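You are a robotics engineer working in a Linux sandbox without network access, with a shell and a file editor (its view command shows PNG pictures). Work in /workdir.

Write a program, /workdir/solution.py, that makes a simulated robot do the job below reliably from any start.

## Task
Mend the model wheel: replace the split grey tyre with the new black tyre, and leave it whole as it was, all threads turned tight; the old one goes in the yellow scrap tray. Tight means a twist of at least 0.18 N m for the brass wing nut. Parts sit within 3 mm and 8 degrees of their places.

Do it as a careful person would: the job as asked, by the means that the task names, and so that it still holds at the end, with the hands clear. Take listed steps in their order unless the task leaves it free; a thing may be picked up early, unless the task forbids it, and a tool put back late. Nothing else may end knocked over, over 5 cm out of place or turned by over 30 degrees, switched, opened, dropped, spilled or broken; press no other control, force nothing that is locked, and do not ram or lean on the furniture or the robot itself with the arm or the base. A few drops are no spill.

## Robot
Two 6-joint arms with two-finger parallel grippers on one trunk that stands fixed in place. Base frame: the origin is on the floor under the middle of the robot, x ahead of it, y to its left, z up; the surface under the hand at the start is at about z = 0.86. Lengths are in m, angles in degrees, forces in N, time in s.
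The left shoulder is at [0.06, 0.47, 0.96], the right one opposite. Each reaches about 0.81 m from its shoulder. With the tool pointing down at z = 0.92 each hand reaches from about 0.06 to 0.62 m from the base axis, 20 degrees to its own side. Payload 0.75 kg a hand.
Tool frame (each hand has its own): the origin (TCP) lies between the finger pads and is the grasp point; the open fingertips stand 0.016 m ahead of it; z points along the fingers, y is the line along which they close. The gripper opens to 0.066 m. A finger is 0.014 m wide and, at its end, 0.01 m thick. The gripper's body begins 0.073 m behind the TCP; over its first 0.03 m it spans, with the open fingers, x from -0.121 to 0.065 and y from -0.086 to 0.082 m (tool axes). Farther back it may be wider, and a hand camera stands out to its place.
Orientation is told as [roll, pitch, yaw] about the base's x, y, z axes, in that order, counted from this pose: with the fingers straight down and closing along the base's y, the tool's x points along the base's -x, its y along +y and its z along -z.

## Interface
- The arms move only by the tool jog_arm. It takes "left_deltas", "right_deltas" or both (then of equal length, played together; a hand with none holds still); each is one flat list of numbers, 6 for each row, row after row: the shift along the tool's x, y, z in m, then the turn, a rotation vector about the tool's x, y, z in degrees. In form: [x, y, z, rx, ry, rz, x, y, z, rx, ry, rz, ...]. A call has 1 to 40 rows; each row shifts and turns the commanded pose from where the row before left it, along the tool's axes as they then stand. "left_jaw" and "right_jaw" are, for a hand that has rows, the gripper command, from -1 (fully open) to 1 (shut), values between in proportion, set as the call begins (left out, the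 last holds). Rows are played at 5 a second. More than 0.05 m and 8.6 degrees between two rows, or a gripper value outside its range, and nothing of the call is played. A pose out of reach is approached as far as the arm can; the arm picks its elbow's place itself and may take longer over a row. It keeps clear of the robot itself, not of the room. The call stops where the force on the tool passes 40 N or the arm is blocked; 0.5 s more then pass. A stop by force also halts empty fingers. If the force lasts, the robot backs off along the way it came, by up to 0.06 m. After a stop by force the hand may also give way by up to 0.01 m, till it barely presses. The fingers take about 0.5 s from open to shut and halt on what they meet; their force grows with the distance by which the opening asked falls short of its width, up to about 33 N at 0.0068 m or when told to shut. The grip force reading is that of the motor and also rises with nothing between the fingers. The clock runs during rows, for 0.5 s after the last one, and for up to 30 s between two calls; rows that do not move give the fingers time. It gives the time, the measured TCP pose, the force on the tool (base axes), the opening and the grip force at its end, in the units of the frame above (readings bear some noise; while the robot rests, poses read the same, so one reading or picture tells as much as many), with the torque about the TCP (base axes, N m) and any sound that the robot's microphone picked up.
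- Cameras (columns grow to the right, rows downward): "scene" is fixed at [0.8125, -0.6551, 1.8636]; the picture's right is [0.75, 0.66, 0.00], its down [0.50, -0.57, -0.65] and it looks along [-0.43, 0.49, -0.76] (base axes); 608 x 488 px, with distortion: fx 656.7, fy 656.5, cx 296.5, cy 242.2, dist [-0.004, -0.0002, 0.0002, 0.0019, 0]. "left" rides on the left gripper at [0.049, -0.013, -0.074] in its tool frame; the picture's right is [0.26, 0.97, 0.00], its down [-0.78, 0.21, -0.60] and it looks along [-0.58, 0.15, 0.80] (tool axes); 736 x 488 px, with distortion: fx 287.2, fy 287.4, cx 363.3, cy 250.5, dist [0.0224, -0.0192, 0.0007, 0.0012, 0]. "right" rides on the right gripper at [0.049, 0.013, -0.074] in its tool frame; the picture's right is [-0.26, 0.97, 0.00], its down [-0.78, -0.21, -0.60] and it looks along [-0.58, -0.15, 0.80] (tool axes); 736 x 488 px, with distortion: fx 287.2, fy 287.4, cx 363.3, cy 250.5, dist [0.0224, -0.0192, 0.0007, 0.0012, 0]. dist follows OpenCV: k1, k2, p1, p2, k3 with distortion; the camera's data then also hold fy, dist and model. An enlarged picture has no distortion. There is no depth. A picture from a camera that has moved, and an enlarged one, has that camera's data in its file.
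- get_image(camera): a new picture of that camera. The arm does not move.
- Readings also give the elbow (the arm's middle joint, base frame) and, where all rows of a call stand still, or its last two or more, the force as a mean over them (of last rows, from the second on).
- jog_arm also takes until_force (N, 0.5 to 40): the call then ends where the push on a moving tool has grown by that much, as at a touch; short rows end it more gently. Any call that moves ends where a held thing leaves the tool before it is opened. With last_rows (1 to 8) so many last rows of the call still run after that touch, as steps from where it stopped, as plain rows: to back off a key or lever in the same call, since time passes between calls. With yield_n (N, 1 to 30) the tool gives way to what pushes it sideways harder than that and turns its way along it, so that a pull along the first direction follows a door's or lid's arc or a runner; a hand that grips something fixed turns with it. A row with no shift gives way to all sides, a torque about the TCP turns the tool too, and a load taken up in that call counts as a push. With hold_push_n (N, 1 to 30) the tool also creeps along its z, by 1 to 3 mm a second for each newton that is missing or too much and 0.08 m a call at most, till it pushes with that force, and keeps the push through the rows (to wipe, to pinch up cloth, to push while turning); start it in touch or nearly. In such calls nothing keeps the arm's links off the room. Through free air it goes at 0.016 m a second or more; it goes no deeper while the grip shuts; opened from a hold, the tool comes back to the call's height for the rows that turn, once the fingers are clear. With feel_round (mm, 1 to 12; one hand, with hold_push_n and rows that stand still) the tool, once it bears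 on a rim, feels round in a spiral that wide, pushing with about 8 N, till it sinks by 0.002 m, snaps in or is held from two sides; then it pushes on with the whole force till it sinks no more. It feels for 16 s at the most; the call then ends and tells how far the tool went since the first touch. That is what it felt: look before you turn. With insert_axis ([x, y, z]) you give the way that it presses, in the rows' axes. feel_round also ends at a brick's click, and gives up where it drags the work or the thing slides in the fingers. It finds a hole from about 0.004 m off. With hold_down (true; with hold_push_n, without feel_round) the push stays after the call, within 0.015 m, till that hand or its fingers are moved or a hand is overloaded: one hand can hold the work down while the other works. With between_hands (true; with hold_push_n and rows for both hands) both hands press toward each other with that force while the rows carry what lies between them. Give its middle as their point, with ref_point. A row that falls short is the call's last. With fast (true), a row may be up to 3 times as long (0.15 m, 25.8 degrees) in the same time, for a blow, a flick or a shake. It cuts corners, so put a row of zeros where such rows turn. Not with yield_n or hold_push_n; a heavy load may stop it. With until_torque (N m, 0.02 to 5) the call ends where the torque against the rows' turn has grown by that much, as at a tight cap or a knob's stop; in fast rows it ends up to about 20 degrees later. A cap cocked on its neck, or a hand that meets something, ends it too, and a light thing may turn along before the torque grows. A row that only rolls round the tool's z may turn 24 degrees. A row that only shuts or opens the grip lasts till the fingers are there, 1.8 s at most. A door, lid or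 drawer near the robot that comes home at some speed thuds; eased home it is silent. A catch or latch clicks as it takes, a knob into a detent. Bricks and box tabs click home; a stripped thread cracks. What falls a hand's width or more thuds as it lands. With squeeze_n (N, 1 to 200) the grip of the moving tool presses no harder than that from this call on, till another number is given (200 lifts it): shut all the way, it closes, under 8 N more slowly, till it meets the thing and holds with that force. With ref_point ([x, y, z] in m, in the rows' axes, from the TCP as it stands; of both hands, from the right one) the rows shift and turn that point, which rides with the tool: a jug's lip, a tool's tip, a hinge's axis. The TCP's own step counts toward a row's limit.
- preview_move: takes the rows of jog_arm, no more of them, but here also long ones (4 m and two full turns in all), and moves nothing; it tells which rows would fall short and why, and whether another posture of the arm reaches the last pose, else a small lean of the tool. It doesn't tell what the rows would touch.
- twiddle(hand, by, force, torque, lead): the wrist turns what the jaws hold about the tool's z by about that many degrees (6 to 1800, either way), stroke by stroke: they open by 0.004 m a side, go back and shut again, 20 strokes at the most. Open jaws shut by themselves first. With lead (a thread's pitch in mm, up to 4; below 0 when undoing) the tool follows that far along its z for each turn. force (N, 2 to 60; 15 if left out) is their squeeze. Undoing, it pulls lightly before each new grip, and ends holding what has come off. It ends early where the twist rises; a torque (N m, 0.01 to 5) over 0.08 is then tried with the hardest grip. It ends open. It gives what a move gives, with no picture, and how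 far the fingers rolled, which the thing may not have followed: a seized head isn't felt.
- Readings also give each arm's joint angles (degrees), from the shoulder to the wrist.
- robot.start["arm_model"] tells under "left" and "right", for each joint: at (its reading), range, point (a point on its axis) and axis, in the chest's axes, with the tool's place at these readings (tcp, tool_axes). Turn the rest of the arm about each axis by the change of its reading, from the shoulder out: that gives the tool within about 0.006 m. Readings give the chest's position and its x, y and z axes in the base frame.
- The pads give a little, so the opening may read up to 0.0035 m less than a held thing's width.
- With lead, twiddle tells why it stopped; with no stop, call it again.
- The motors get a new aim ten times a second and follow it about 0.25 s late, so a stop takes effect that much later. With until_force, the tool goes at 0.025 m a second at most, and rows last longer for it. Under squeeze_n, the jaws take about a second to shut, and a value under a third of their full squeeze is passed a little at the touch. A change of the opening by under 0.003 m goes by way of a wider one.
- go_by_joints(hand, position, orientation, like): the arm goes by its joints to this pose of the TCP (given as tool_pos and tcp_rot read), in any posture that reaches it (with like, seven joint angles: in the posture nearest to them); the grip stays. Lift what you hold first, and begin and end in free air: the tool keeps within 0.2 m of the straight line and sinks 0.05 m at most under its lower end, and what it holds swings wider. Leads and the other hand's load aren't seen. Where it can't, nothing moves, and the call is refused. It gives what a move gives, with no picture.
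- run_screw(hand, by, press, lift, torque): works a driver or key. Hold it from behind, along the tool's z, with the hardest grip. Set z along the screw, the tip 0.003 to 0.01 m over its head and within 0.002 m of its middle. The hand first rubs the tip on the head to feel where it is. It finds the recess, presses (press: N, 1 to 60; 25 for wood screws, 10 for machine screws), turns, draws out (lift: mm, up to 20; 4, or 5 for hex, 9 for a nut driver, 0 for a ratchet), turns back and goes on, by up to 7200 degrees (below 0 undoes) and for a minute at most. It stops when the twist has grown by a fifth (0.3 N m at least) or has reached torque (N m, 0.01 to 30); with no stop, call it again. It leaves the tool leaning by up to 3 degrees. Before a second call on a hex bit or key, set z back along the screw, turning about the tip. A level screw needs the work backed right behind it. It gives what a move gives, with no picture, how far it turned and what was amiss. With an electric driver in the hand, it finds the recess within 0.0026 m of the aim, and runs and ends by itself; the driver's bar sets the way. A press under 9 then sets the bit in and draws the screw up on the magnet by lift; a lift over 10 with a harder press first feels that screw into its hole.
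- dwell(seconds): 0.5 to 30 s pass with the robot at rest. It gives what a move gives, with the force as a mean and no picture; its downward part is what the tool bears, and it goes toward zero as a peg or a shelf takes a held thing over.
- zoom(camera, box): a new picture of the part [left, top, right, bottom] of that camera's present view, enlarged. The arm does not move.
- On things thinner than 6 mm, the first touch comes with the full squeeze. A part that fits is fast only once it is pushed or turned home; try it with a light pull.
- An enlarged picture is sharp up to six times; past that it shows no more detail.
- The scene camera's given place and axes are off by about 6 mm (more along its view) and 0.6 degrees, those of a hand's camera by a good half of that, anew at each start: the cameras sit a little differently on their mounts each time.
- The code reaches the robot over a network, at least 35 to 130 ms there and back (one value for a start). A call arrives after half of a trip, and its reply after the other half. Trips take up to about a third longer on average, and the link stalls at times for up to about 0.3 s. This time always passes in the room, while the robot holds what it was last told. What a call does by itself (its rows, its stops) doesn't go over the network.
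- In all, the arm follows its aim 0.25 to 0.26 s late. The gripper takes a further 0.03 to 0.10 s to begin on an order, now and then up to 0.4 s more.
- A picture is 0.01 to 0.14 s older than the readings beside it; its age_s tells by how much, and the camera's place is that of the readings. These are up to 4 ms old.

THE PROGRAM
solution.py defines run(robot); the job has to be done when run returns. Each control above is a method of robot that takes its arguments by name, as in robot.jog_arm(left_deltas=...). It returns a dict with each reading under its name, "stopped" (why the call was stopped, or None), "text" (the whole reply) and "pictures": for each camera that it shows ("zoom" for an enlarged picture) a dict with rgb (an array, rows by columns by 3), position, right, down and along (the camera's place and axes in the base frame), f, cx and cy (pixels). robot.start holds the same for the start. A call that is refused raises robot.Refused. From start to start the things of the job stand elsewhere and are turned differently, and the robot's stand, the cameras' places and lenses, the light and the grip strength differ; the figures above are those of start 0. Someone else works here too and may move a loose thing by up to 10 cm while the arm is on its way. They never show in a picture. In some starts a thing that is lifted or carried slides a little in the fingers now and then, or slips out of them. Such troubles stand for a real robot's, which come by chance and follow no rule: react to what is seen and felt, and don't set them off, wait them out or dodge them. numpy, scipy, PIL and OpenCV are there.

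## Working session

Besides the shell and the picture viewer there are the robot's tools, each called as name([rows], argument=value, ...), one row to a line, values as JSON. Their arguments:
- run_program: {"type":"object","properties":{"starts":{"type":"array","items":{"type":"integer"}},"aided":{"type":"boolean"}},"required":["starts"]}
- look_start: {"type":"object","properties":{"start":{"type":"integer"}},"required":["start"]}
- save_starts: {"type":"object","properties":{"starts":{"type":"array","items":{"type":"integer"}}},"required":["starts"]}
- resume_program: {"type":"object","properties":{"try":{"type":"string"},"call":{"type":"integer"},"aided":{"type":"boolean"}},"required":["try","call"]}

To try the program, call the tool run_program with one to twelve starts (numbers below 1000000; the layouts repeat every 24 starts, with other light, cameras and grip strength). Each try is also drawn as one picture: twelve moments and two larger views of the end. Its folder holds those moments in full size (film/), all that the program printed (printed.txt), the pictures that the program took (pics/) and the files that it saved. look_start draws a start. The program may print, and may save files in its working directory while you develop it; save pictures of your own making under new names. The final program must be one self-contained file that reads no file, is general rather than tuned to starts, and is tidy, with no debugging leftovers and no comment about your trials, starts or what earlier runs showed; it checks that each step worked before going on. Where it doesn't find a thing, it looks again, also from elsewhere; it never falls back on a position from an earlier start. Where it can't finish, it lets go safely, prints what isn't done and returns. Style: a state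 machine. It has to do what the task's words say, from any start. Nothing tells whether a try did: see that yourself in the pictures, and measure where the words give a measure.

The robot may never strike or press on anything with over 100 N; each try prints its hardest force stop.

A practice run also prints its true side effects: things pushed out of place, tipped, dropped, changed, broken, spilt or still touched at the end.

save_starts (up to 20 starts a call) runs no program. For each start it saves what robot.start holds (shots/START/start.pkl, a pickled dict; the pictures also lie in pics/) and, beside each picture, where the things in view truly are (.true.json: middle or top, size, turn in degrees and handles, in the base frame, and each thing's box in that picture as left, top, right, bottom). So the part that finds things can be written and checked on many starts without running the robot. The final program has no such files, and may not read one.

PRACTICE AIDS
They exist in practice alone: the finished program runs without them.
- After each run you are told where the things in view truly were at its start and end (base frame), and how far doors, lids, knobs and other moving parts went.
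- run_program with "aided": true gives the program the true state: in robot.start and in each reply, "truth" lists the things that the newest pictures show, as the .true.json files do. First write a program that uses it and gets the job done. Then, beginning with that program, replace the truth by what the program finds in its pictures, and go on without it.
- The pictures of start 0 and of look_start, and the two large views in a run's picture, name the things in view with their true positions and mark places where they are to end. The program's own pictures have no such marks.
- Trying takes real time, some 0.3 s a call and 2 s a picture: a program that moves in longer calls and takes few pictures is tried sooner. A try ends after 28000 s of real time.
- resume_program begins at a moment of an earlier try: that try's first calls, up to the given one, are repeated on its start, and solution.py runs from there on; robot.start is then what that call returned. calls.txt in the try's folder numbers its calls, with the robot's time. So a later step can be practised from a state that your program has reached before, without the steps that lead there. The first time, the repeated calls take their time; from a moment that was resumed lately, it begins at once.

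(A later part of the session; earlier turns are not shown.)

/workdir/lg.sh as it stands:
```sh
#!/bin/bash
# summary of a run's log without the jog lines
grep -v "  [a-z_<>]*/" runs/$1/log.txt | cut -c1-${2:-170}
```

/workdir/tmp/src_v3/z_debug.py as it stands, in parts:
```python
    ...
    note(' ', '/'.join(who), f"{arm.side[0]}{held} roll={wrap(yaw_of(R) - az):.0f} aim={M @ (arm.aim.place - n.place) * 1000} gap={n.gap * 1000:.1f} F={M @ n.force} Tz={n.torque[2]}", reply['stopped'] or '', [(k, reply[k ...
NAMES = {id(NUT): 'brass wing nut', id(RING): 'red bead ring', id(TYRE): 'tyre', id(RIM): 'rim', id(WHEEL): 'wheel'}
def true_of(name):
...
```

```bash
cd /workdir && ./lg.sh 033_start4 165 | awk '/FORCED DROP wing/{f=1} f' | head -24 | cut -c1-100; ./lg.sh 033_start18 165 | awk '/FORCED DROP wing/{f=1} /FORCED DROP bead/{f=0} f' | grep -v "locate.*m=0\.[012]\|^  \|Traceb\|spot \[\|== " | sed 's/brass wing //' | head -24; grep "^#2[789][0-9] " runs/033_start0/log.txt | tail -18 | cut -c1-170; ls runs/033_start4/pics | sed -n 38,48p
```

```text
#234 FORCED DROP wing nut [ 58.6 -13.9 980. ]
#240 == fetch call 240 t=298 real=340
#244 SEE36 locate brass wing nut [  9.2  43.5 934.7] tilt 107.4 yaw 62 m=0.03 | true [106.  -39.  86
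#248 SEE37 locate brass wing nut [ 306.5 -137.9  860.9] tilt 22.5 yaw 167 m=0.04 | true [106.  -39. 
#250 SEE38 locate brass wing nut [ 37.6 211.  864.6] tilt 92.2 yaw 72 m=0.27 | true [106.  -39.  860
#252 SEE39 locate brass wing nut [  1.5  95.1 862. ] tilt 111.9 yaw 15 m=0.16 | true [106.  -39.  86
#254 SEE40 locate brass wing nut [ 78.6 139.7 857.9] tilt 126.3 yaw -89 m=0.21 | true [106.  -39.  8
#258 SEE41 locate brass wing nut [108.2 -38.4 857.9] tilt 177.4 yaw -20 m=0.24 | true [106.  -39.  8
#259 SEE42 locate brass wing nut [ 63.4 115.9 858.8] tilt 65.9 yaw -154 m=0.10 | true [106.  -39.  8
#260 SEE43 locate brass wing nut [-49.4 182.7 858.9] tilt 110.2 yaw 30 m=0.17 | true [106.  -39.  86
#261 SEE44 locate brass wing nut [-21.6  81.5 864.6] tilt 130.8 yaw 147 m=0.19 | true [106.  -39.  8
#265 SEE45 locate brass wing nut [  2.8 -11.3 921. ] tilt 87.5 yaw -178 m=0.04 | true [106.  -39.  8
#269 SEE46 locate brass wing nut [-15.4  89.4 871.3] tilt 62.5 yaw -140 m=0.25 | true [106.  -39.  8
#271 SEE47 locate brass wing nut [ 21.1 225.1 858.1] tilt 129.4 yaw -137 m=0.19 | true [106.  -39.  
#273 SEE48 locate brass wing nut [-15.8 205.  863.1] tilt 126.4 yaw 30 m=0.20 | true [106.  -39.  86
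#275 SEE49 locate brass wing nut [ 58.7 118.3 862.1] tilt 63.0 yaw -165 m=0.14 | true [106.  -39.  8
#280 SEE50 locate brass wing nut [108.1 -38.4 857.8] tilt 177.4 yaw -20 m=0.24 | true [106.  -39.  8
#281 SEE51 locate brass wing nut [ 48.  106.7 860.4] tilt 66.5 yaw -165 m=0.04 | true [106.  -39.  8
#282 SEE52 locate brass wing nut [-49.5 182.7 858.9] tilt 109.8 yaw 32 m=0.15 | true [106.  -39.  86
#283 SEE53 locate brass wing nut [-21.6  81.4 864.4] tilt 130.7 yaw 148 m=0.20 | true [106.  -39.  8
#287 SEE54 locate brass wing nut [-12.9  11.9 931.8] tilt 94.6 yaw 75 m=0.06 | true [106.  -39.  860
#291 SEE55 locate brass wing nut [-12.   88.1 864.7] tilt 89.4 yaw -150 m=0.21 | true [106.  -39.  8
#293 SEE56 locate brass wing nut [-16.   86.8 857.4] tilt 88.9 yaw -163 m=0.18 | true [106.  -39.  8
#295 SEE57 locate brass wing nut [  5.1  96.1 858.8] tilt 88.8 yaw -164 m=0.03 | true [106.  -39.  8
#215 FORCED DROP wing nut [-10.9 -60.  980. ]
#237 SEE37 locate nut [-22.7 -95.8 854.7] tilt 92.3 yaw 113 m=0.54 | true [-21.  -95.  858.6] tilt 90 yaw -70.0
#240 grasp wing nut left  roll 79.0 lean [ -2.5 -11.6] cost 153.8
#245 SEE38 spot nut [-21.6 -94.1 855.5] tilt 88.1 yaw 109 m=0.61 | true [-21.  -95.  858.6] tilt 90 yaw -70.0
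#245 grasp wing nut left  roll 73.9 lean [ -4.7 -15.1] cost 154.5
#292 MISHAP the wing nut is not well in the hand
#309 let go wing nut tilt 49.6
#320 SEE40 locate nut [-82.4 -59.  857.7] tilt 107.8 yaw -151 m=0.45 | true [-83.  -59.  858.6] tilt 90 yaw -156.0
#323 grasp wing nut left  roll -2.5 lean [-26.9   1.2] cost 105.6
#328 SEE41 spot nut [-79.  -60.9 854. ] tilt 104.8 yaw -141 m=0.29 | true [-83.  -59.  858.6] tilt 90 yaw -156.0
#328 MISHAP the wing nut is not as it should be
#340 SEE43 locate nut [-81.7 -57.9 860.4] tilt 107.9 yaw -151 m=0.43 | true [-83.  -59.  858.6] tilt 90 yaw -156.0
#350 SEE47 locate nut [-82.  -57.8 858.7] tilt 86.4 yaw -154 m=0.35 | true [-83.  -59.  858.6] tilt 90 yaw -156.0
#361 SEE52 locate nut [-84.8 -57.6 854.4] tilt 85.0 yaw -155 m=0.38 | true [-83.  -59.  858.6] tilt 90 yaw -156.0
#371 SEE56 locate nut [-82.4 -58.  858.3] tilt 86.6 yaw -155 m=0.30 | true [-83.  -59.  858.6] tilt 90 yaw -156.0
#382 SEE61 locate nut [-83.2 -59.  856.5] tilt 87.9 yaw -155 m=0.31 | true [-83.  -59.  858.6] tilt 90 yaw -156.0
#392 SEE65 locate nut [-82.  -57.8 858.7] tilt 86.0 yaw -154 m=0.32 | true [-83.  -59.  858.6] tilt 90 yaw -156.0
#402 grasp wing nut left  roll -2.7 lean [-26.9   1.3] cost 109.6
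#407 SEE73 spot nut [-80.8 -60.5 853.5] tilt 105.3 yaw -153 m=0.34 | true [-83.  -59.  858.6] tilt 90 yaw -156.0
#407 grasp wing nut left  roll -5.2 lean [-26.8   2.5] cost 108.1
#443 MISHAP the wing nut is not well in the hand
#455 SEE75 locate nut [-60.6 -84.4 854. ] tilt 89.5 yaw 30 m=0.56 | true [-60.  -83.  858.6] tilt 90 yaw -149.0
#458 grasp wing nut left  roll -2.4 lean [ 8.  -0.3] cost 94.4
#463 SEE76 spot nut [-61.2 -81.5 857.2] tilt 88.0 yaw 30 m=0.42 | true [-60.  -83.  858.6] tilt 90 yaw -149.0
#283   take/centre/nudge r p=[-72.  -40.3 877.3] lean=[-41.  -21.8] roll=26 aim=[-2.4 -0.4  0.8] gap=51.4 F=[ 2.9 -1.4 -3.1] Tz=0.1  
#284   take/centre/nudge r p=[-72.5 -40.4 877.3] lean=[-41.  -21.9] roll=26 aim=[-2.5 -1.1  0.8] gap=51.4 F=[ 3.4 -1.7 -4.6] Tz=0.02  
#285   take/centre/nudge r p=[-72.6 -40.7 877.3] lean=[-40.9 -21.9] roll=26 aim=[-2.2 -1.5  0.8] gap=51.4 F=[ 3.5 -0.3 -3. ] Tz=-0.05  
#286   take/shut/open_to r p=[-72.6 -41.3 877.9] lean=[-40.9 -21.7] roll=26 aim=[-1.8 -1.1  0.2] gap=30.9 F=[ 2.1 -0.3 -0.7] Tz=-0.02  
#287   lift/rise/move r foot=[-68.4 -27.  890.3] lean=[-41.4 -20.9] roll=26 aim=[ 1.6 -0.5  4.8] gap=31.1 F=[ 0.3 -1.1 -4.4] Tz=0.06  
#288   in_hand/close_up/look r foot=[-68.5 -27.1 891.1] lean=[-41.4 -21. ] roll=26 aim=[ 1.7 -0.5  4. ] gap=31.1 F=[ 0.6 -1.5 -4.3] Tz=0.05  
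#289 SEE35 in_hand brass wing nut [-73.7 -35.6 879. ] tilt 128.5 yaw -13 m=0.65 | true [-75.  -37.  878.6] tilt 127 yaw -14.0
#289 held wing nut [-4.5  2.5 15.5] [54.6 -9.7] -99.1
#290   set_aside/rise/move r foot=[-76.3 -31.3 981.5] lean=[-36.8 -26.1] roll=26 aim=[ 3.3 -0.9  5.3] gap=31.1 F=[ 1.2  1.  -3.4] Tz=-0.13  
#292   set_aside/ground/look r foot=[-75.7 -31.2 981.9] lean=[-36.7 -26.3] roll=26 aim=[ 2.7 -0.5  4.8] gap=31.1 F=[ 1.1  0.2 -3.6] Tz=-0.14  
#293 spot [-0.032 -0.1    0.05 ] 0.066 0.1978
#294   put_down/travel/move r foot=[ -21.5 -100.2  978.4] lean=[-37.   23.1] roll=-43 aim=[-0.4  0.7 -1.2] gap=31.1 F=[-6.3  0.3 -0.9] Tz=-0.03  
#295   put_down/travel/move r foot=[-22.7 -98.9 903. ] lean=[-36.4  22.4] roll=-43 aim=[0. 0. 0.] gap=0.0 F=[-0.4 -0.2 -0.2] Tz=-0.01 stopped in row 4 (right hand): the h
#295 MISHAP stopped in row 4 (right hand): the held thing left the tool; the commanded pose is now the measured one
#296   attempt/recover/open_to r p=[ -20.2 -101.5  918.9] lean=[ 20.4 -16.5] roll=-43 aim=[ 0.1 -0.1  0. ] gap=39.9 F=[ 1.2  0.  -0.6] Tz=0.0  
#297   recover/rise/move r p=[ -19.7 -101.8  980.4] lean=[ 21.6 -16.5] roll=-43 aim=[-0.2  0.4  8.8] gap=39.9 F=[ 0.8 -0.  -2.9] Tz=-0.02  
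#298   attempt/recover/open_to r p=[ -20.  -101.7  981.9] lean=[ 21.7 -16.6] roll=-42 aim=[-0.   0.1  7.3] gap=66.2 F=[-0.4 -0.  -2.8] Tz=-0.03  
#299   leads/travel/move r p=[-13.9 -12.4 999.9] lean=[-0.9  0.2] roll=-1 aim=[-2.1  0.7  7.3] gap=66.2 F=[7.8 0.3 1.1] Tz=-0.02  
083_zoom.png
092_zoom.json
092_zoom.png
100_zoom.json
100_zoom.png
107_zoom.json
107_zoom.png
115_zoom.json
115_zoom.png
122_zoom.json
122_zoom.png
```

```bash
cd /workdir && ls && wc -l src/*.py && cat src/a_core.py
```

```text
__pycache__
base.py
body.py
build.py
dev.py
ds.py
e1.py
ed.py
lg.sh
lib.py
log.txt
pics
runs
sh.py
shots
show.py
solution.py
src
start0
t1.py
t10.py
t11.py
t12.py
t13.py
t14.py
t15.py
t16.py
t17.py
t18.py
t19.py
t2.py
t20.py
t21.py
t22.py
t23.py
t24.py
t25.py
t26.py
t27.py
t28.py
t3.py
t4.py
t5.py
t6.py
t7.py
t8.py
t9.py
tmp
vis.py
  305 src/a_core.py
  376 src/b_vision.py
  758 src/c_job.py
   22 src/x_drop.py
   75 src/x_explore.py
   14 src/x_hand.py
   44 src/x_juggle.py
   70 src/z_debug.py
 1664 total
from collections import namedtuple
from functools import cached_property
from itertools import product

import cv2
import numpy as np
from scipy.spatial import ConvexHull
from scipy.spatial.transform import Rotation

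TABLE = 0.86
PLATE = 0.868
UP = np.array([0.0, 0.0, 1.0])
FINGERS_DOWN = np.diag([-1.0, 1.0, -1.0])
STILL = [0.0] * 6


class Failed(Exception):
    """A step that cannot be finished."""


class Mishap(Failed):
    """A step that went amiss and can be tried again after a new look."""


def turn(rotvec):
    return Rotation.from_rotvec(rotvec).as_matrix()


def rotvec_of(matrix):
    return Rotation.from_matrix(matrix).as_rotvec()


def angle_between(a, b):
    return np.degrees(np.arccos(np.clip(np.dot(a, b), -1, 1)))


def spin(degrees):
    return turn(UP * np.radians(degrees))


def wrap(degrees, period=360.0):
    return (degrees + period / 2) % period - period / 2


def bearing(vector):
    return np.degrees(np.arctan2(vector[1], vector[0]))


def along(degrees):
    return np.array([np.cos(np.radians(degrees)), np.sin(np.radians(degrees)), 0.0])


def at(place, z):
    return np.array([place[0], place[1], z])


def apart(a, b):
    return float(np.hypot(a[0] - b[0], a[1] - b[1]))


def yaw_of(axes):
    return bearing(spin(-90) @ axes[:, 1])


def pointing_down(yaw, lean=0.0):
    """Tool axes with the fingers down, or leaning out by some degrees toward the yaw."""
    return spin(yaw) @ turn([0.0, -np.radians(lean), 0.0]) @ FINGERS_DOWN


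def righting(axis):
    """The least turn that stands this axis upright."""
    return Rotation.align_vectors([UP], [axis])[0].as_matrix()


def ball(centre, radius):
    ways = np.array([way for way in np.ndindex(3, 3, 3) if way != (1, 1, 1)]) - 1
    return centre + radius * ways / np.linalg.norm(ways, axis=1)[:, None]


def white_of(rgb):
    """The colour of the palest part of a picture, which is the table's; the cast is taken from where it isn't burnt out."""
    pale = rgb.min(axis=2)
    level, cast = (np.median(rgb[p >= np.percentile(p, share)], axis=0) + 2.0
                   for p, share in ((pale, 85), (pale * (rgb.max(axis=2) < 250), 92)))
    return cast * level[1] / cast[1]


class Reading:
    """What the motors tell of one arm at one moment."""

    def __init__(self, reply, side):
        self.place = np.array(reply[side + '_tool_pos'])
        self.axes = Rotation.from_euler('xyz', reply[side + '_tcp_rot'], degrees=True).as_matrix() @ FINGERS_DOWN
        self.joints = np.radians(reply[side + '_joint angles'])[Arm.JOINTS]
        self.gap = reply[side + '_finger_gap']
        self.force = np.array(reply[side + '_ft_force'])
        self.torque = np.array(reply[side + '_torque'])


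class Link:
    """The line to the robot; it keeps the newest readings."""

    def __init__(self, robot):
        self.robot = robot
        self.reply = robot.start

    def call(self, control, **arguments):
        reply = getattr(self.robot, control)(**arguments)
        if 'left_tool_pos' in reply:
            self.reply = reply
        return reply


class Arm:
    JOINTS = [0, 1, 3, 4, 5, 6]
    HAND_LENGTH = 0.2
    STRETCH = 0.594
    TOUCH = 6.5

    def __init__(self, link, side, start):
        self.link, self.side = link, side
        self.outward = 1.0 if side == 'left' else -1.0
        model = start['arm_model'][side]
        chest, chest_axes = np.array(start['chest position']), np.array(start['chest axes']).T
        self.rest = np.radians(model['at'])[self.JOINTS]
        self.pivots = np.array(model['point'])[self.JOINTS] @ chest_axes.T + chest
        self.hinges = np.array(model['axis'])[self.JOINTS] @ chest_axes.T
        self.hinges /= np.linalg.norm(self.hinges, axis=1)[:, None]
        self.rest_place = chest_axes @ model['tcp'] + chest
        self.shoulder = self.pivots[1]
        self.error = np.zeros(15)
        now, picture = Reading(start, side), start['pictures'][side]
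        self.lens_place = now.axes.T @ (picture['position'] - now.place)
        self.lens_axes = now.axes.T @ np.c_[picture['right'], picture['down'], picture['along']]
        self.white = white_of(picture['rgb'])
        self.lens = picture['f'], picture['cx'], picture['cy'], picture['rgb'].shape[1], picture['rgb'].shape[0]

    def now(self):
        return Reading(self.link.reply, self.side)

    def chain(self, joints):
        """Tool place, tool turn since the start, and Jacobian of the place."""
        axes, shift, hinges, pivots = np.eye(3), np.zeros(3), [], []
        for hinge, pivot, angle in zip(self.hinges, self.pivots, joints - self.rest):
            hinges.append(axes @ hinge)
            pivots.append(axes @ pivot + shift)
            step = turn(hinge * angle)
            shift = shift + axes @ (pivot - step @ pivot)
            axes = axes @ step
        place = axes @ self.rest_place + shift
        return place, axes, np.cross(hinges, place - np.array(pivots)).T

    def pose(self, reading=None, error=None):
        """The tool's true pose: the reading with the joint offsets and the base shift put right."""
        reading = reading or self.now()
        error = self.error if error is None else error
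        read_place, read_axes, _ = self.chain(reading.joints)
        true_place, true_axes, _ = self.chain(reading.joints + error[:6])
        return reading.place + true_place - read_place + error[6:9], true_axes @ read_axes.T @ reading.axes

    def azimuth(self, place):
        return bearing(place - self.shoulder)

    def slack(self, place, axes):
        """How much of the arm's stretch is left over at this pose."""
        return self.STRETCH - np.linalg.norm(place - self.error[6:9] - self.HAND_LENGTH * axes[:, 2] - self.shoulder, axis=-1)

    def bend(self, place, axes):
        """The angle between forearm and hand at this pose."""
        wrist = place - self.HAND_LENGTH * axes[:, 2] - self.shoulder
        length = np.linalg.norm(wrist)
        forearm = turn(along(bearing(wrist) + 90) * np.arccos(min(1.0, length / 0.606))) @ wrist / length
        return angle_between(forearm, axes[:, 2])

    def swung(self, place, axes, degrees):
        """These axes with the fingers swung away from the shoulder."""
        return turn(-along(self.azimuth(place) + 90) * np.radians(degrees)) @ axes

    def swing_for(self, place, axes):
        """The least outward swing of the fingers with which the arm reaches this place."""
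        return next((swing for swing in range(0, 60, 2) if self.slack(place, self.swung(place, axes, swing)) > 0), 60)

    def reachable(self, place, axes):
        return place, self.swung(place, axes, self.swing_for(place, axes))

    def above(self, place, axes, height):
        """The pose from which the shoulder alone lets the tool down into this one."""
        return place + height * UP, self.swung(place, axes, np.degrees(height / apart(place, self.shoulder)))

    def rows_to(self, place, axes, step=0.03):
        start, start_axes = self.pose()
        skew = self.now().axes @ start_axes.T
        yaws = [self.azimuth(p) + wrap(yaw_of(a) - self.azimuth(p)) for p, a in ((start, start_axes), (place, axes))]
        if abs(wrap(yaws[1] - yaws[0])) < 10:
            yaws[1] = yaws[0] + wrap(yaws[1] - yaws[0])
        leans = [rotvec_of(a @ pointing_down(y).T) for a, y in zip((start_axes, axes), yaws)]
        swing = abs(yaws[1] - yaws[0]) + np.degrees(np.linalg.norm(leans[1] - leans[0]))
        count = max(1, int(np.ceil(np.linalg.norm(place - start) / step)), int(np.ceil(swing / 8.2)))
        rows, before = [], start_axes
        for share in np.arange(1, count + 1) / count:
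            after = turn(leans[0] + share * (leans[1] - leans[0])) @ pointing_down(yaws[0] + share * (yaws[1] - yaws[0]))
            rows += [*(skew @ before).T @ (place - start) / count, *np.degrees(rotvec_of(before.T @ after))]
            before = after
        return rows

    def jog(self, rows, jaw=None, **options):
        if jaw is not None:
            options[self.side + '_jaw'] = float(jaw)
        for first in range(0, len(rows), 240):
            reply = self.link.call('jog_arm', **{self.side + '_deltas': [float(v) for v in rows[first:first + 240]]}, **options)
            trace(self, rows[first:first + 240], reply)  #D
            if reply['stopped'] and 'until_torque' not in options:
                raise Mishap(reply['stopped'])
        return reply

    def move(self, place, axes, step=0.03, **options):
        return self.jog(self.rows_to(place, axes, step), **options)

    def roll_angle(self):
        place, axes = self.pose()
        return wrap(yaw_of(axes) - self.azimuth(place))

    def roll_to(self, angle, step=20.0, **options):
        """Roll the hand alone; the angle is its yaw as seen from the shoulder."""
        degrees = self.roll_angle() - angle
        count = int(abs(degrees) / step) + 1
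        return self.jog([0, 0, 0, 0, 0, degrees / count] * count, **options)

    def open_to(self, gap, wait=3):
        return self.jog(STILL * wait, jaw=np.clip(1 - gap / 0.033, -1, 1))

    def nudge(self, shift):
        """A small shift by waist, shoulder and wrist pitch alone, so that the others stay put; by the elbow if the wrist cannot."""
        now = self.now()
        before, before_axes, jacobian = self.chain(now.joints)
        by_wrist, by_elbow = (abs(np.linalg.det(jacobian[:, [0, 1, third]])) for third in (4, 2))
        joints, change = [0, 1, 4 if by_wrist > 0.4 * by_elbow else 2], np.zeros(6)
        change[joints] = np.linalg.solve(jacobian[:, joints], shift)
        after, after_axes, _ = self.chain(now.joints + change)
        return self.jog([*now.axes.T @ (after - before), *np.degrees(now.axes.T @ rotvec_of(after_axes @ before_axes.T))])

    def miss(self, goal, point=np.zeros(3)):
        """The way from a point of the tool to the goal."""
        place, axes = self.pose()
        return goal - place - axes @ point

    def sideways(self, miss, slack=0.0003):
        """The share of a level miss that is worth putting right now."""
        azimuth = self.azimuth(self.pose()[0])
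        ways = np.array([along(azimuth), along(azimuth + 90)])
        return np.clip(0.7 * (ways @ miss) * (np.abs(ways @ miss) > slack), -0.005, 0.005) @ ways

    def centre(self, goal, slack, point=np.zeros(3)):
        """Bring a point of the tool over the goal."""
        for _ in range(8):
            miss = self.miss(goal, point)
            if np.hypot(*miss[:2]) < slack:
                break
            self.nudge(self.sideways(miss, slack / 2))

    def approach(self, place, axes, height):
        """Come to rest about this far over a pose, ready to creep down into it."""
        for _ in range(5):
            here, here_axes = self.pose()
            wanted = self.reachable(*self.above(place, axes, here[2] - place[2]))[1]
            twist = np.degrees(np.linalg.norm(rotvec_of(wanted @ here_axes.T)))
            if apart(here, place) < 0.003 and abs(here[2] - place[2] - height) < 0.008 and twist < 1.3:
                break
            self.move(*self.reachable(*self.above(place, axes, height)), step=0.015)

    def creep(self, goal, point=np.zeros(3), slack=0.0012, step=0.0025, ease=0.004):
        """Take a point of the tool straight up or down to the goal, against the joints' friction, or till it meets something.

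        The last nudge takes the push out of the shoulder again, and by ease more, so that the hand stays put.
        """
        miss = self.miss(goal, point)
        sense, pending, waits = np.sign(miss[2]), 0.0, 0
        while miss[2] * sense > 0.0007 and pending < 0.04:
            waits = waits + 1 if np.hypot(*miss[:2]) > slack and waits < 3 else 0
            stride = 0.0 if waits else step
            self.nudge(self.sideways(miss, slack / 4) + UP * sense * stride)
            before, miss = miss, self.miss(goal, point)
            pending = 0.0 if (before[2] - miss[2]) * sense > 0.0007 else pending + stride
            if sense < 0 and pending and self.now().force[2] > self.TOUCH:
                break
        if ease:
            self.nudge(-UP * sense * (min(pending, 0.008) + ease))
        return abs(miss[2]) if miss[2] * sense > 0 else 0.0

    def box_round(self, points):
        """The part of the hand camera's view that holds these points."""
        f, cx, cy, width, height = self.lens
        place, axes = self.pose()
        seen = ((points - place) @ axes - self.lens_place - self.error[9:12]) @ self.lens_axes
        pixels = [cx, cy] + f * seen[:, :2] / np.maximum(seen[:, 2:], 0.02)
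        size = np.array([width, height])
        half = size / 2 * np.clip((np.ptp(pixels, axis=0) / size).max(), 1 / 6, 1)
        middle = np.clip((pixels.min(axis=0) + pixels.max(axis=0)) / 2, half, size - half)
        return np.r_[middle - half, middle + half]

    def look(self, box=None):
        """A picture from the hand at rest: of a box, or of the whole view."""
        self.jog(STILL * 2)
        box = [0, 0, *self.lens[3:]] if box is None else box
        return View(self.link.call('zoom', camera=self.side, box=[int(round(v)) for v in box])['pictures']['zoom'], self.white, self)
```

```bash
cd /workdir && cat src/b_vision.py
```

```text
class Pose:
    """Where a part is: the middle of its foot, and its axes."""

    def __init__(self, place, axes=np.eye(3)):
        self.place, self.axes = np.asarray(place, float), axes

    def __mul__(self, other):
        return Pose(self.carry(other.place), self.axes @ other.axes)

    def inverse(self):
        return Pose(-self.axes.T @ self.place, self.axes.T)

    def carry(self, points):
        return self.place + np.asarray(points) @ self.axes.T

    @property
    def tilt(self):
        return angle_between(self.axes[:, 2], UP)

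    @property
    def yaw(self):
        return bearing(self.axes[:, 0])


class View:
    """An undistorted picture with the pose of its camera; white is how that camera shows the table."""

    def __init__(self, picture, white, arm=None):
        self.rgb, self.arm = picture['rgb'], arm
        self.f, self.middle = picture['f'], np.array([picture['cx'], picture['cy']])
        self.size = np.array(self.rgb.shape[1::-1])
        self.place = np.array(picture['position'])
        self.axes = np.c_[picture['right'], picture['down'], picture['along']]
        if arm:
            self.reading = arm.now()
            self.correct()
        self.white = white * np.clip(white_of(self.rgb)[1] / white[1], 0.8, 1.1)
        self.colour = (cv2.GaussianBlur(self.rgb.astype(np.float32), (0, 0), 0.7) + 2) / self.white.astype(np.float32)
        self.tone = cv2.GaussianBlur(np.log(self.colour + 0.1), (0, 0), 0.8)

    def correct(self, error=None):
        error = self.arm.error if error is None else error
        self.tool = Pose(*self.arm.pose(self.reading, error))
        self.place = self.tool.carry(self.arm.lens_place + error[9:12])
        self.axes = self.tool.axes @ turn(error[12:15]) @ self.arm.lens_axes

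    def project(self, points):
        seen = (np.asarray(points) - self.place) @ self.axes
        return self.middle + self.f * seen[..., :2] / np.maximum(seen[..., 2:], 1e-3)

    def on_level(self, pixels, z):
        pixels = np.asarray(pixels, float)
        rays = np.concatenate([(pixels - self.middle) / self.f, np.ones(pixels.shape[:-1] + (1,))], axis=-1) @ self.axes.T
        return self.place + rays * (z - self.place[2]) / rays[..., 2:]

    def scale(self, point):
        """Pixels to a metre at this point."""
        return self.f / max((point - self.place) @ self.axes[:, 2], 0.02)

    def shows(self, pixels):
        return np.all((pixels > 2) & (pixels < self.size - 3), axis=-1)

    @cached_property
    def masks(self):
        r, g, b = self.colour.transpose(2, 0, 1)
        light, dim = np.maximum(np.maximum(r, g), b), np.minimum(np.minimum(r, g), b)
        plain = light < 1.6 * dim
        bluish = plain & (g < 0.95) & (b > 1.07 * r)
        return {'red': (r > 1.55 * b) & (r > 1.7 * g),
                'yellow': (b < 0.66 * g) & (r < 1.7 * g),
                'black': plain & (g < 0.53),
                'grey': bluish & (g > 0.42),
                'rubber': bluish | plain & (g < 0.39),
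                'silver': plain & (light > 0.3),
                'table': (light > 0.55) & (light < 1.2 * dim)}

    @cached_property
    def slopes(self):
        return [cv2.Sobel(self.tone, cv2.CV_32F, *way, scale=1 / 8) for way in ((1, 0), (0, 1))]

    @cached_property
    def edge_maps(self):
        """At half size, for eight directions: how clearly the colour steps across that direction."""
        small = cv2.resize(self.tone, None, fx=0.5, fy=0.5, interpolation=cv2.INTER_AREA)
        dx, dy = (cv2.Sobel(small, cv2.CV_32F, *way, scale=1 / 8) for way in ((1, 0), (0, 1)))
        steps = [np.linalg.norm(dx * np.cos(angle) + dy * np.sin(angle), axis=2) for angle in np.arange(8) * np.pi / 8]
        clear = [np.maximum(steps[k] - 1.5 * steps[k - 4], 0).astype(np.float32) for k in range(8)]
        return [cv2.GaussianBlur(c / (c + 0.04), (0, 0), 0.8) for c in clear]


class Shape:
    """A part made of tubes round its z axis and of convex slabs, with the edges that show on it; given in mm."""

    def __init__(self, colour, tubes, circles, slabs=(), faces=(), symmetry=0):
        self.colour, self.symmetry = colour, symmetry
        self.tubes = np.array(tubes) / 1000
        self.slabs = [ConvexHull(np.vstack(slab) / 1000).equations for slab in slabs]
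        curves = [self.circle(*circle) for circle in circles]
        for slab in slabs:
            curves += [self.line(side[k - 1], side[k]) for side in slab for k in range(len(side))]
            curves += [self.line(*pair) for pair in zip(*slab)]
        self.points, self.tangents = (np.vstack(column) for column in zip(*curves))
        self.skin = np.vstack([self.circle(*face)[0] for face in faces])
        self.middle = UP * self.points[:, 2].max() / 2
        self.radius = np.linalg.norm(self.points - self.middle, axis=1).max()

    @staticmethod
    def circle(radius, z, x=0, y=0):
        ways = np.array([along(angle) for angle in np.linspace(0, 360, int(12 + 2 * radius), endpoint=False)])
        return (ways * radius + [x, y, z]) / 1000, np.cross(UP, ways)

    @staticmethod
    def line(start, end):
        way = np.subtract(end, start)
        count = int(np.ceil(np.sqrt(np.linalg.norm(way))) + 1)
        return (start + np.outer((np.arange(count) + 0.5) / count, way)) / 1000, np.tile(way / np.linalg.norm(way), (count, 1))

    def hides(self, points, eye):
        ways = (eye - points) / np.linalg.norm(eye - points, axis=1)[:, None]
        probes = points[:, None] + ways[:, None] * (0.0006 * np.arange(1, 28) ** 1.4)[:, None]
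        r, z, margin = np.hypot(probes[..., 0], probes[..., 1]), probes[..., 2], 0.0002
        inside = np.zeros(r.shape, bool)
        for bore, outer, low, high in self.tubes:
            inside |= (r > bore + margin) & (r < outer - margin) & (z > low + margin) & (z < high - margin)
        for planes in self.slabs:
            inside |= (probes @ planes[:, :3].T + planes[:, 3]).max(axis=-1) < -margin
        return inside.any(axis=1)

    def outline(self, view, pose):
        """The edge points in sight, their pixels, and the directions across the edges there."""
        pixels = view.project(pose.carry(self.points))
        ways = view.project(pose.carry(self.points + 1e-4 * self.tangents)) - pixels
        normals = ways[:, ::-1] * [1, -1] / (np.linalg.norm(ways, axis=1)[:, None] + 1e-9)
        seen = view.shows(pixels) & ~self.hides(self.points, pose.inverse().carry(view.place))
        return self.points[seen], pixels[seen], normals[seen]

    def skin_pixels(self, view, pose):
        pixels = view.project(pose.carry(self.skin))
        return pixels[view.shows(pixels) & ~self.hides(self.skin, pose.inverse().carry(view.place))]


def wing(side):
    profile = [(6.5, 2.6), (14.2, 6.3), (17, 12.2), (16.2, 16.8), (10.5, 16.8), (6.5, 10)]
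    return [[(side * x, y, z) for x, z in profile] for y in (-1.5, 1.5)]


NUT = Shape('yellow', [(3.5, 7, 0, 10)], [(6.9, 0.2), (6.9, 10), (3.7, 0.2), (3.7, 10)], [wing(1), wing(-1)],
            [(5.3, 0), (5.3, 10), (7, 7), (1, 17, 13.5), (1, 17, -13.5)], symmetry=180)
RING = Shape('red', [(3.7, 21, 0, 8)], [(20.9, 0.2), (20.9, 7.7), (3.8, 0.2), (3.8, 7.8)], faces=[(13, 0), (13, 8)])
TYRE = Shape('rubber', [(15.4, 27, 1, 23), (16.3, 26, 0, 24)],
             [(15.4, 23), (15.4, 1), (16.3, 23.8), (16.3, 0.2), (28.9, 22.6), (28.9, 1.4)], faces=[(22, 24), (22, 0)])
RIM = Shape('silver', [(-1, 21, 0, 4), (-1, 15, 4, 26.5), (-1, 13.5, 26, 28), (-1, 3, 27, 42)],
            [(21, 0), (21, 4), (15, 4), (15, 26.5), (13.5, 28), (3, 28), (2.25, 43)], faces=[(18, 4), (9, 28)])
WHEEL = Shape('red', [(-1, 29, 34, 58), (-1, 21, 57, 66), (3.5, 7, 65, 76)],
              [(20.9, 58.2), (20.9, 65.7), (6.9, 76), (3.7, 76)] + [(3.5, 7, x, y) for x in (-27, 27) for y in (-27, 27)],
              faces=[(13, 66)], symmetry=90)


def sample(image, pixels):
    pixels = pixels.astype(np.float32)
    return cv2.remap(image, pixels[..., 0], pixels[..., 1], cv2.INTER_LINEAR, borderMode=cv2.BORDER_REPLICATE)


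def edges_near(view, shape, pose, reach):
    """For each edge point in sight: the clearest edge of the picture within reach across it."""
    points, pixels, normals = shape.outline(view, pose)
    if not len(points):
        return points, pixels, normals, np.zeros(0)
    width = max(2.0, reach * view.scale(pose.place))
    offsets = np.arange(-int(width) - 2, int(width) + 3)
    dx, dy = (sample(slope, pixels[:, None] + offsets[:, None] * normals[:, None]) for slope in view.slopes)
    nx, ny = normals.T[..., None, None]
    step = np.linalg.norm(dx * nx + dy * ny, axis=2)
    clear = np.maximum(step - 1.5 * np.linalg.norm(dy * nx - dx * ny, axis=2), 0)[:, 1:-1]
    peak = (step[:, 1:-1] >= step[:, :-2]) & (step[:, 1:-1] > step[:, 2:])
    worth = peak * clear / (clear + 0.025) * np.exp(-(offsets[1:-1] / width) ** 2)
    rows, best = np.arange(len(points)), worth.argmax(axis=1)
    before, top, after = (step[rows, best + k] for k in range(3))
    found = offsets[best + 1] + np.clip((after - before) / (2 * (2 * top - before - after) + 1e-9), -0.5, 0.5)
    return points, pixels + found[:, None] * normals, normals, worth[rows, best]


def tinted(view, shape, pose, colour):
    """From 0.2 to 1: how much of the part's faces shows this colour."""
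    skin = shape.skin_pixels(view, pose).astype(int)
    return min(1.0, 0.2 + view.masks[colour][skin[:, 1], skin[:, 0]].sum() / max(len(skin), 5))


def likeness(views, shape, pose):
    """From 0 to 1: how well the pictures bear out a part at this pose, by edges of all directions and by colour."""
    marks = []
    for view in views:
        _, _, normals, worth = edges_near(view, shape, pose, 0.0004)
        spread = np.linalg.eigvalsh(normals.T @ (normals * worth[:, None]))[0] / (worth.sum() + 1e-9)
        framed = view.shows(view.project(pose.carry(shape.points))).mean()
        marks.append(worth.sum() / max(len(worth), 30) * np.clip(spread / 0.15, 0, 1) * min(1.0, framed / 0.8)
                     * tinted(view, shape, pose, shape.colour))
    return float(np.mean(marks))


def slide(view, shape, pose, reach):
    """The best shift of the part's outline over the picture: its mark and its pixels."""
    _, pixels, normals = shape.outline(view, pose)
    skin = shape.skin_pixels(view, pose)
    if len(pixels) < 20 or not len(skin):
        return 0.0, np.zeros(2)
    span = int(min(reach * view.scale(pose.place) / 2, 120)) + 1
    painted = cv2.resize(view.masks[shape.colour].astype(np.float32), None, fx=0.5, fy=0.5, interpolation=cv2.INTER_AREA)
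    maps = [np.pad(m, span) for m in view.edge_maps + [painted]]

    def mean_over(spots, layers):
        return sum(maps[k][v:v + 2 * span + 1, u:u + 2 * span + 1] for (u, v), k in zip((spots / 2).astype(int), layers)) / len(spots)

    directions = np.round(np.arctan2(normals[:, 1], normals[:, 0]) * 8 / np.pi).astype(int) % 8
    marks = mean_over(pixels, directions) * np.minimum(1.0, 0.2 + mean_over(skin, [8] * len(skin)))
    v, u = np.unravel_index(marks.argmax(), marks.shape)
    return float(marks[v, u]), 2.0 * np.array([u - span, v - span])


def solve(misses, start, rounds=4):
    """Gauss-Newton with a unit prior; misses gives pixel misses and their weights, and far ones count less."""
    x = start.copy()
    for _ in range(rounds):
        miss, weight = misses(x)
        jacobian = np.array([misses(x + 1e-3 * step)[0] - miss for step in np.eye(len(x))]).T / 1e-3
        weight = weight / (1 + (miss / max(1.0, 2 * np.sqrt(np.average(np.minimum(miss ** 2, 100), weights=weight + 1e-9)) / 2)) ** 2)
        x -= np.linalg.solve(jacobian.T @ (jacobian * weight[:, None]) + np.eye(len(x)), jacobian.T @ (miss * weight) + x)
    return x


def refine(views, shape, pose, slack, frame=np.eye(3), reaches=(0.002, 0.0012, 0.0007, 0.0005)):
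    """Fit the pose to the edges; slack is the doubt along (mm) and about (degrees) the frame's axes."""
    doubt, middle = np.r_[np.array(slack[:3]) / 1000, np.radians(slack[3:])], pose.carry(shape.middle)

    def moved(x):
        axes = turn(frame @ (x * doubt)[3:]) @ pose.axes
        return Pose(middle + frame @ (x * doubt)[:3] - axes @ shape.middle, axes)

    def misses(x):
        now = moved(x)
        miss = [((view.project(now.carry(hit[0])) - hit[1]) * hit[2]).sum(axis=1) for view, hit in zip(views, hits)]
        return np.concatenate(miss), 0.5 * np.concatenate([hit[3] for hit in hits])

    x = np.zeros(6)
    for reach in reaches:
        hits = [edges_near(view, shape, moved(x), reach) for view in views]
        if sum(len(hit[0]) for hit in hits):
            x = solve(misses, x, 2)
    return moved(x)


def match(views, shape, guesses, reach, slack, frame=np.eye(3), keep=3):
    """The pose that fits best, found from these guesses within reach of them, and its likeness."""
    view, ranked = views[0], []
    for guess in guesses:
        mark, shift = slide(view, shape, guess, reach)
        middle = guess.carry(shape.middle)
        ranked.append((mark, Pose(guess.place + view.on_level(view.project(middle) + shift, middle[2]) - middle, guess.axes)))
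    starts = [pose for _, pose in sorted(ranked, key=lambda entry: -entry[0])[:keep]]
    best = max((refine(views, shape, pose, slack, frame) for pose in starts), key=lambda pose: likeness(views, shape, pose))
    best = refine(views, shape, best, slack, frame, (0.001, 0.0007, 0.0005))
    record(views, shape, best)  #D
    return best, likeness(views, shape, best)


def right_side_out(view, pose):
    """The ring's pose, turned over if its twelve bolt heads show that it lies the other way up."""
    eye = pose.inverse().carry(view.place) - RING.middle
    angles = np.arange(96) * 3.75
    circle = 0.0175 * np.array([along(angle) for angle in angles]) + RING.middle + 0.0045 * np.sign(eye[2]) * UP
    red = sample(view.masks['red'].astype(np.float32), view.project(pose.carry(circle))[None])[0]
    heads = abs(red @ np.exp(12j * np.radians(angles))) / len(red)
    wrong = heads < 0.07 and red.mean() > 0.8 if eye[2] > 0 else heads > 0.13
    return pose * Pose(2 * RING.middle, np.diag([1.0, -1.0, -1.0])) if wrong and abs(eye[2]) > 0.3 * np.linalg.norm(eye) else pose


def tip_corners(view):
    return view.tool.carry([[0.0083, side * view.reading.gap / 2, 0.016] for side in (-1, 1)])


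def find_tips(views):
    """The pixels of the fingertips' corners, from pictures of one box with different backgrounds."""
    view = views[0]
    light = np.max([v.colour.max(axis=2) for v in views], axis=0)
    dark = cv2.morphologyEx((light < 0.62).astype(np.uint8), cv2.MORPH_OPEN, np.ones((2, 2), np.uint8))
    labels = cv2.connectedComponents(dark, connectivity=4)[1]
    found = []
    for side, corner in zip((-1, 1), tip_corners(view)):
        shifts = np.array([[0, 0, 0], [1, 0, 0], [0, -side, 0], [-2, 2 * side, -14]]) / 1000
        pixel, ahead, inward, body = view.project(corner + shifts @ view.tool.axes.T)
        way = sum((end - pixel) / np.linalg.norm(end - pixel) for end in (ahead, inward))
        u, v = np.clip(body, 0, view.size - 1).astype(int)
        spots = np.argwhere((labels == labels[v, u]) & (dark > 0))[:, ::-1]
        spots = spots[np.linalg.norm(spots - pixel, axis=1) < 0.016 * view.scale(corner)]
        if not len(spots):
            return None
        found.append(spots[np.argsort(spots @ way)[-3:]].mean(axis=0))
    return np.array(found)


def adjust(arm, views, hits, pose, tips=None):
    """Find the arm's errors from the edges, in several pictures, of a part at this pose."""
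    doubt = np.r_[np.radians([1.0, 1.0, 1.0, 3, 3, 2.5]), 0.012, 0.012, 0.003, [0.004] * 3, np.radians([0.4] * 3)]

    def misses(x):
        miss, weight = [], []
        for view, (points, pixels, normals, worth) in zip(views, hits):
            view.correct(x * doubt)
            miss.append(((view.project(pose.carry(points)) - pixels) * normals).sum(axis=1))
            weight.append(0.5 * worth)
        if tips is not None:
            miss.append((views[0].project(tip_corners(views[0])) - tips).ravel() / 5)
            weight.append(np.full(4, 100.0))
        return np.concatenate(miss), np.concatenate(weight)

    arm.error = solve(misses, arm.error / doubt, 5) * doubt
    for view in views:
        view.correct()


class Chart:
    """The table round a place, seen from straight above."""
    CELL = 0.002

    def __init__(self, centre, reach):
        self.corner = np.asarray(centre[:2]) - reach
        steps = np.arange(int(2 * reach / self.CELL)) * self.CELL
        self.places = self.corner + np.stack(np.meshgrid(steps, steps, indexing='ij'), axis=-1)

    def painted(self, view, colour, z):
        pixels = view.project(np.dstack([self.places, np.full(self.places.shape[:2], z)]))
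        return sample(view.masks[colour].astype(np.float32), pixels) * view.shows(pixels)

    def disc(self, radius):
        count = int(radius / self.CELL)
        inside = np.hypot(*np.mgrid[-count:count + 1, -count:count + 1]) <= radius / self.CELL
        return inside.astype(np.float32)

    def patches(self, view, colour, z, radius, count=4):
        """The likeliest places of a patch of this colour and size, with their marks."""
        painted = self.painted(view, colour, z)
        discs = [self.disc(size) for size in (radius, 1.35 * radius, 1.35 * radius + 0.012)]
        inner, near, outer = (cv2.filter2D(painted, -1, disc, borderType=cv2.BORDER_CONSTANT) for disc in discs)
        marks = inner / discs[0].sum() - 1.5 * (outer - near) / (discs[2].sum() - discs[1].sum())
        found = []
        for _ in range(count):
            cell = np.unravel_index(marks.argmax(), marks.shape)
            found.append((at(self.places[cell], z), float(marks[cell])))
            marks[np.linalg.norm(self.places - self.places[cell], axis=-1) < 1.35 * radius + 0.01] = -1
        return found

    def square(self, views, colour, z, side):
        """The pose of a square patch of this colour on the table, and how much of it shows."""
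        signs = np.clip(sum(self.painted(view, colour, z) - self.painted(view, 'table', z) for view in views), -1, 1)
        count = int(0.72 * side / self.CELL)
        grid, found = np.mgrid[-count:count + 1, -count:count + 1].transpose(1, 2, 0) * self.CELL, []
        for yaw in range(0, 90, 5):
            inside = (np.abs(grid @ spin(yaw)[:2, :2]).max(axis=-1) < side / 2).astype(np.float32)
            marks = cv2.filter2D(signs, -1, inside / inside.sum(), borderType=cv2.BORDER_CONSTANT)
            found.append((Pose(at(self.places[marks > marks.max() - 0.02].mean(axis=0), TABLE), spin(yaw)), marks.max()))
        return max(found, key=lambda entry: entry[1])

    def survey(self, views, ignore=None):
        """Note how much bare table lies round each cell; ignore is the middle and radius of a part."""
        bare = np.max([self.painted(view, 'table', TABLE) for view in views], axis=0) > 0.5
        if ignore:
            bare |= np.linalg.norm(self.places - ignore[0][:2], axis=-1) < ignore[1]
        bare = cv2.morphologyEx(bare.astype(np.uint8), cv2.MORPH_CLOSE, np.ones((3, 3), np.uint8))
        self.room = cv2.distanceTransform(np.pad(bare, 1), cv2.DIST_L2, 5)[1:-1, 1:-1] * self.CELL
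        return self

    def room_at(self, places):
        cells = np.clip((np.asarray(places)[..., :2] - self.corner) / self.CELL, 0, len(self.room) - 1).astype(int)
        return self.room[cells[..., 0], cells[..., 1]]
```

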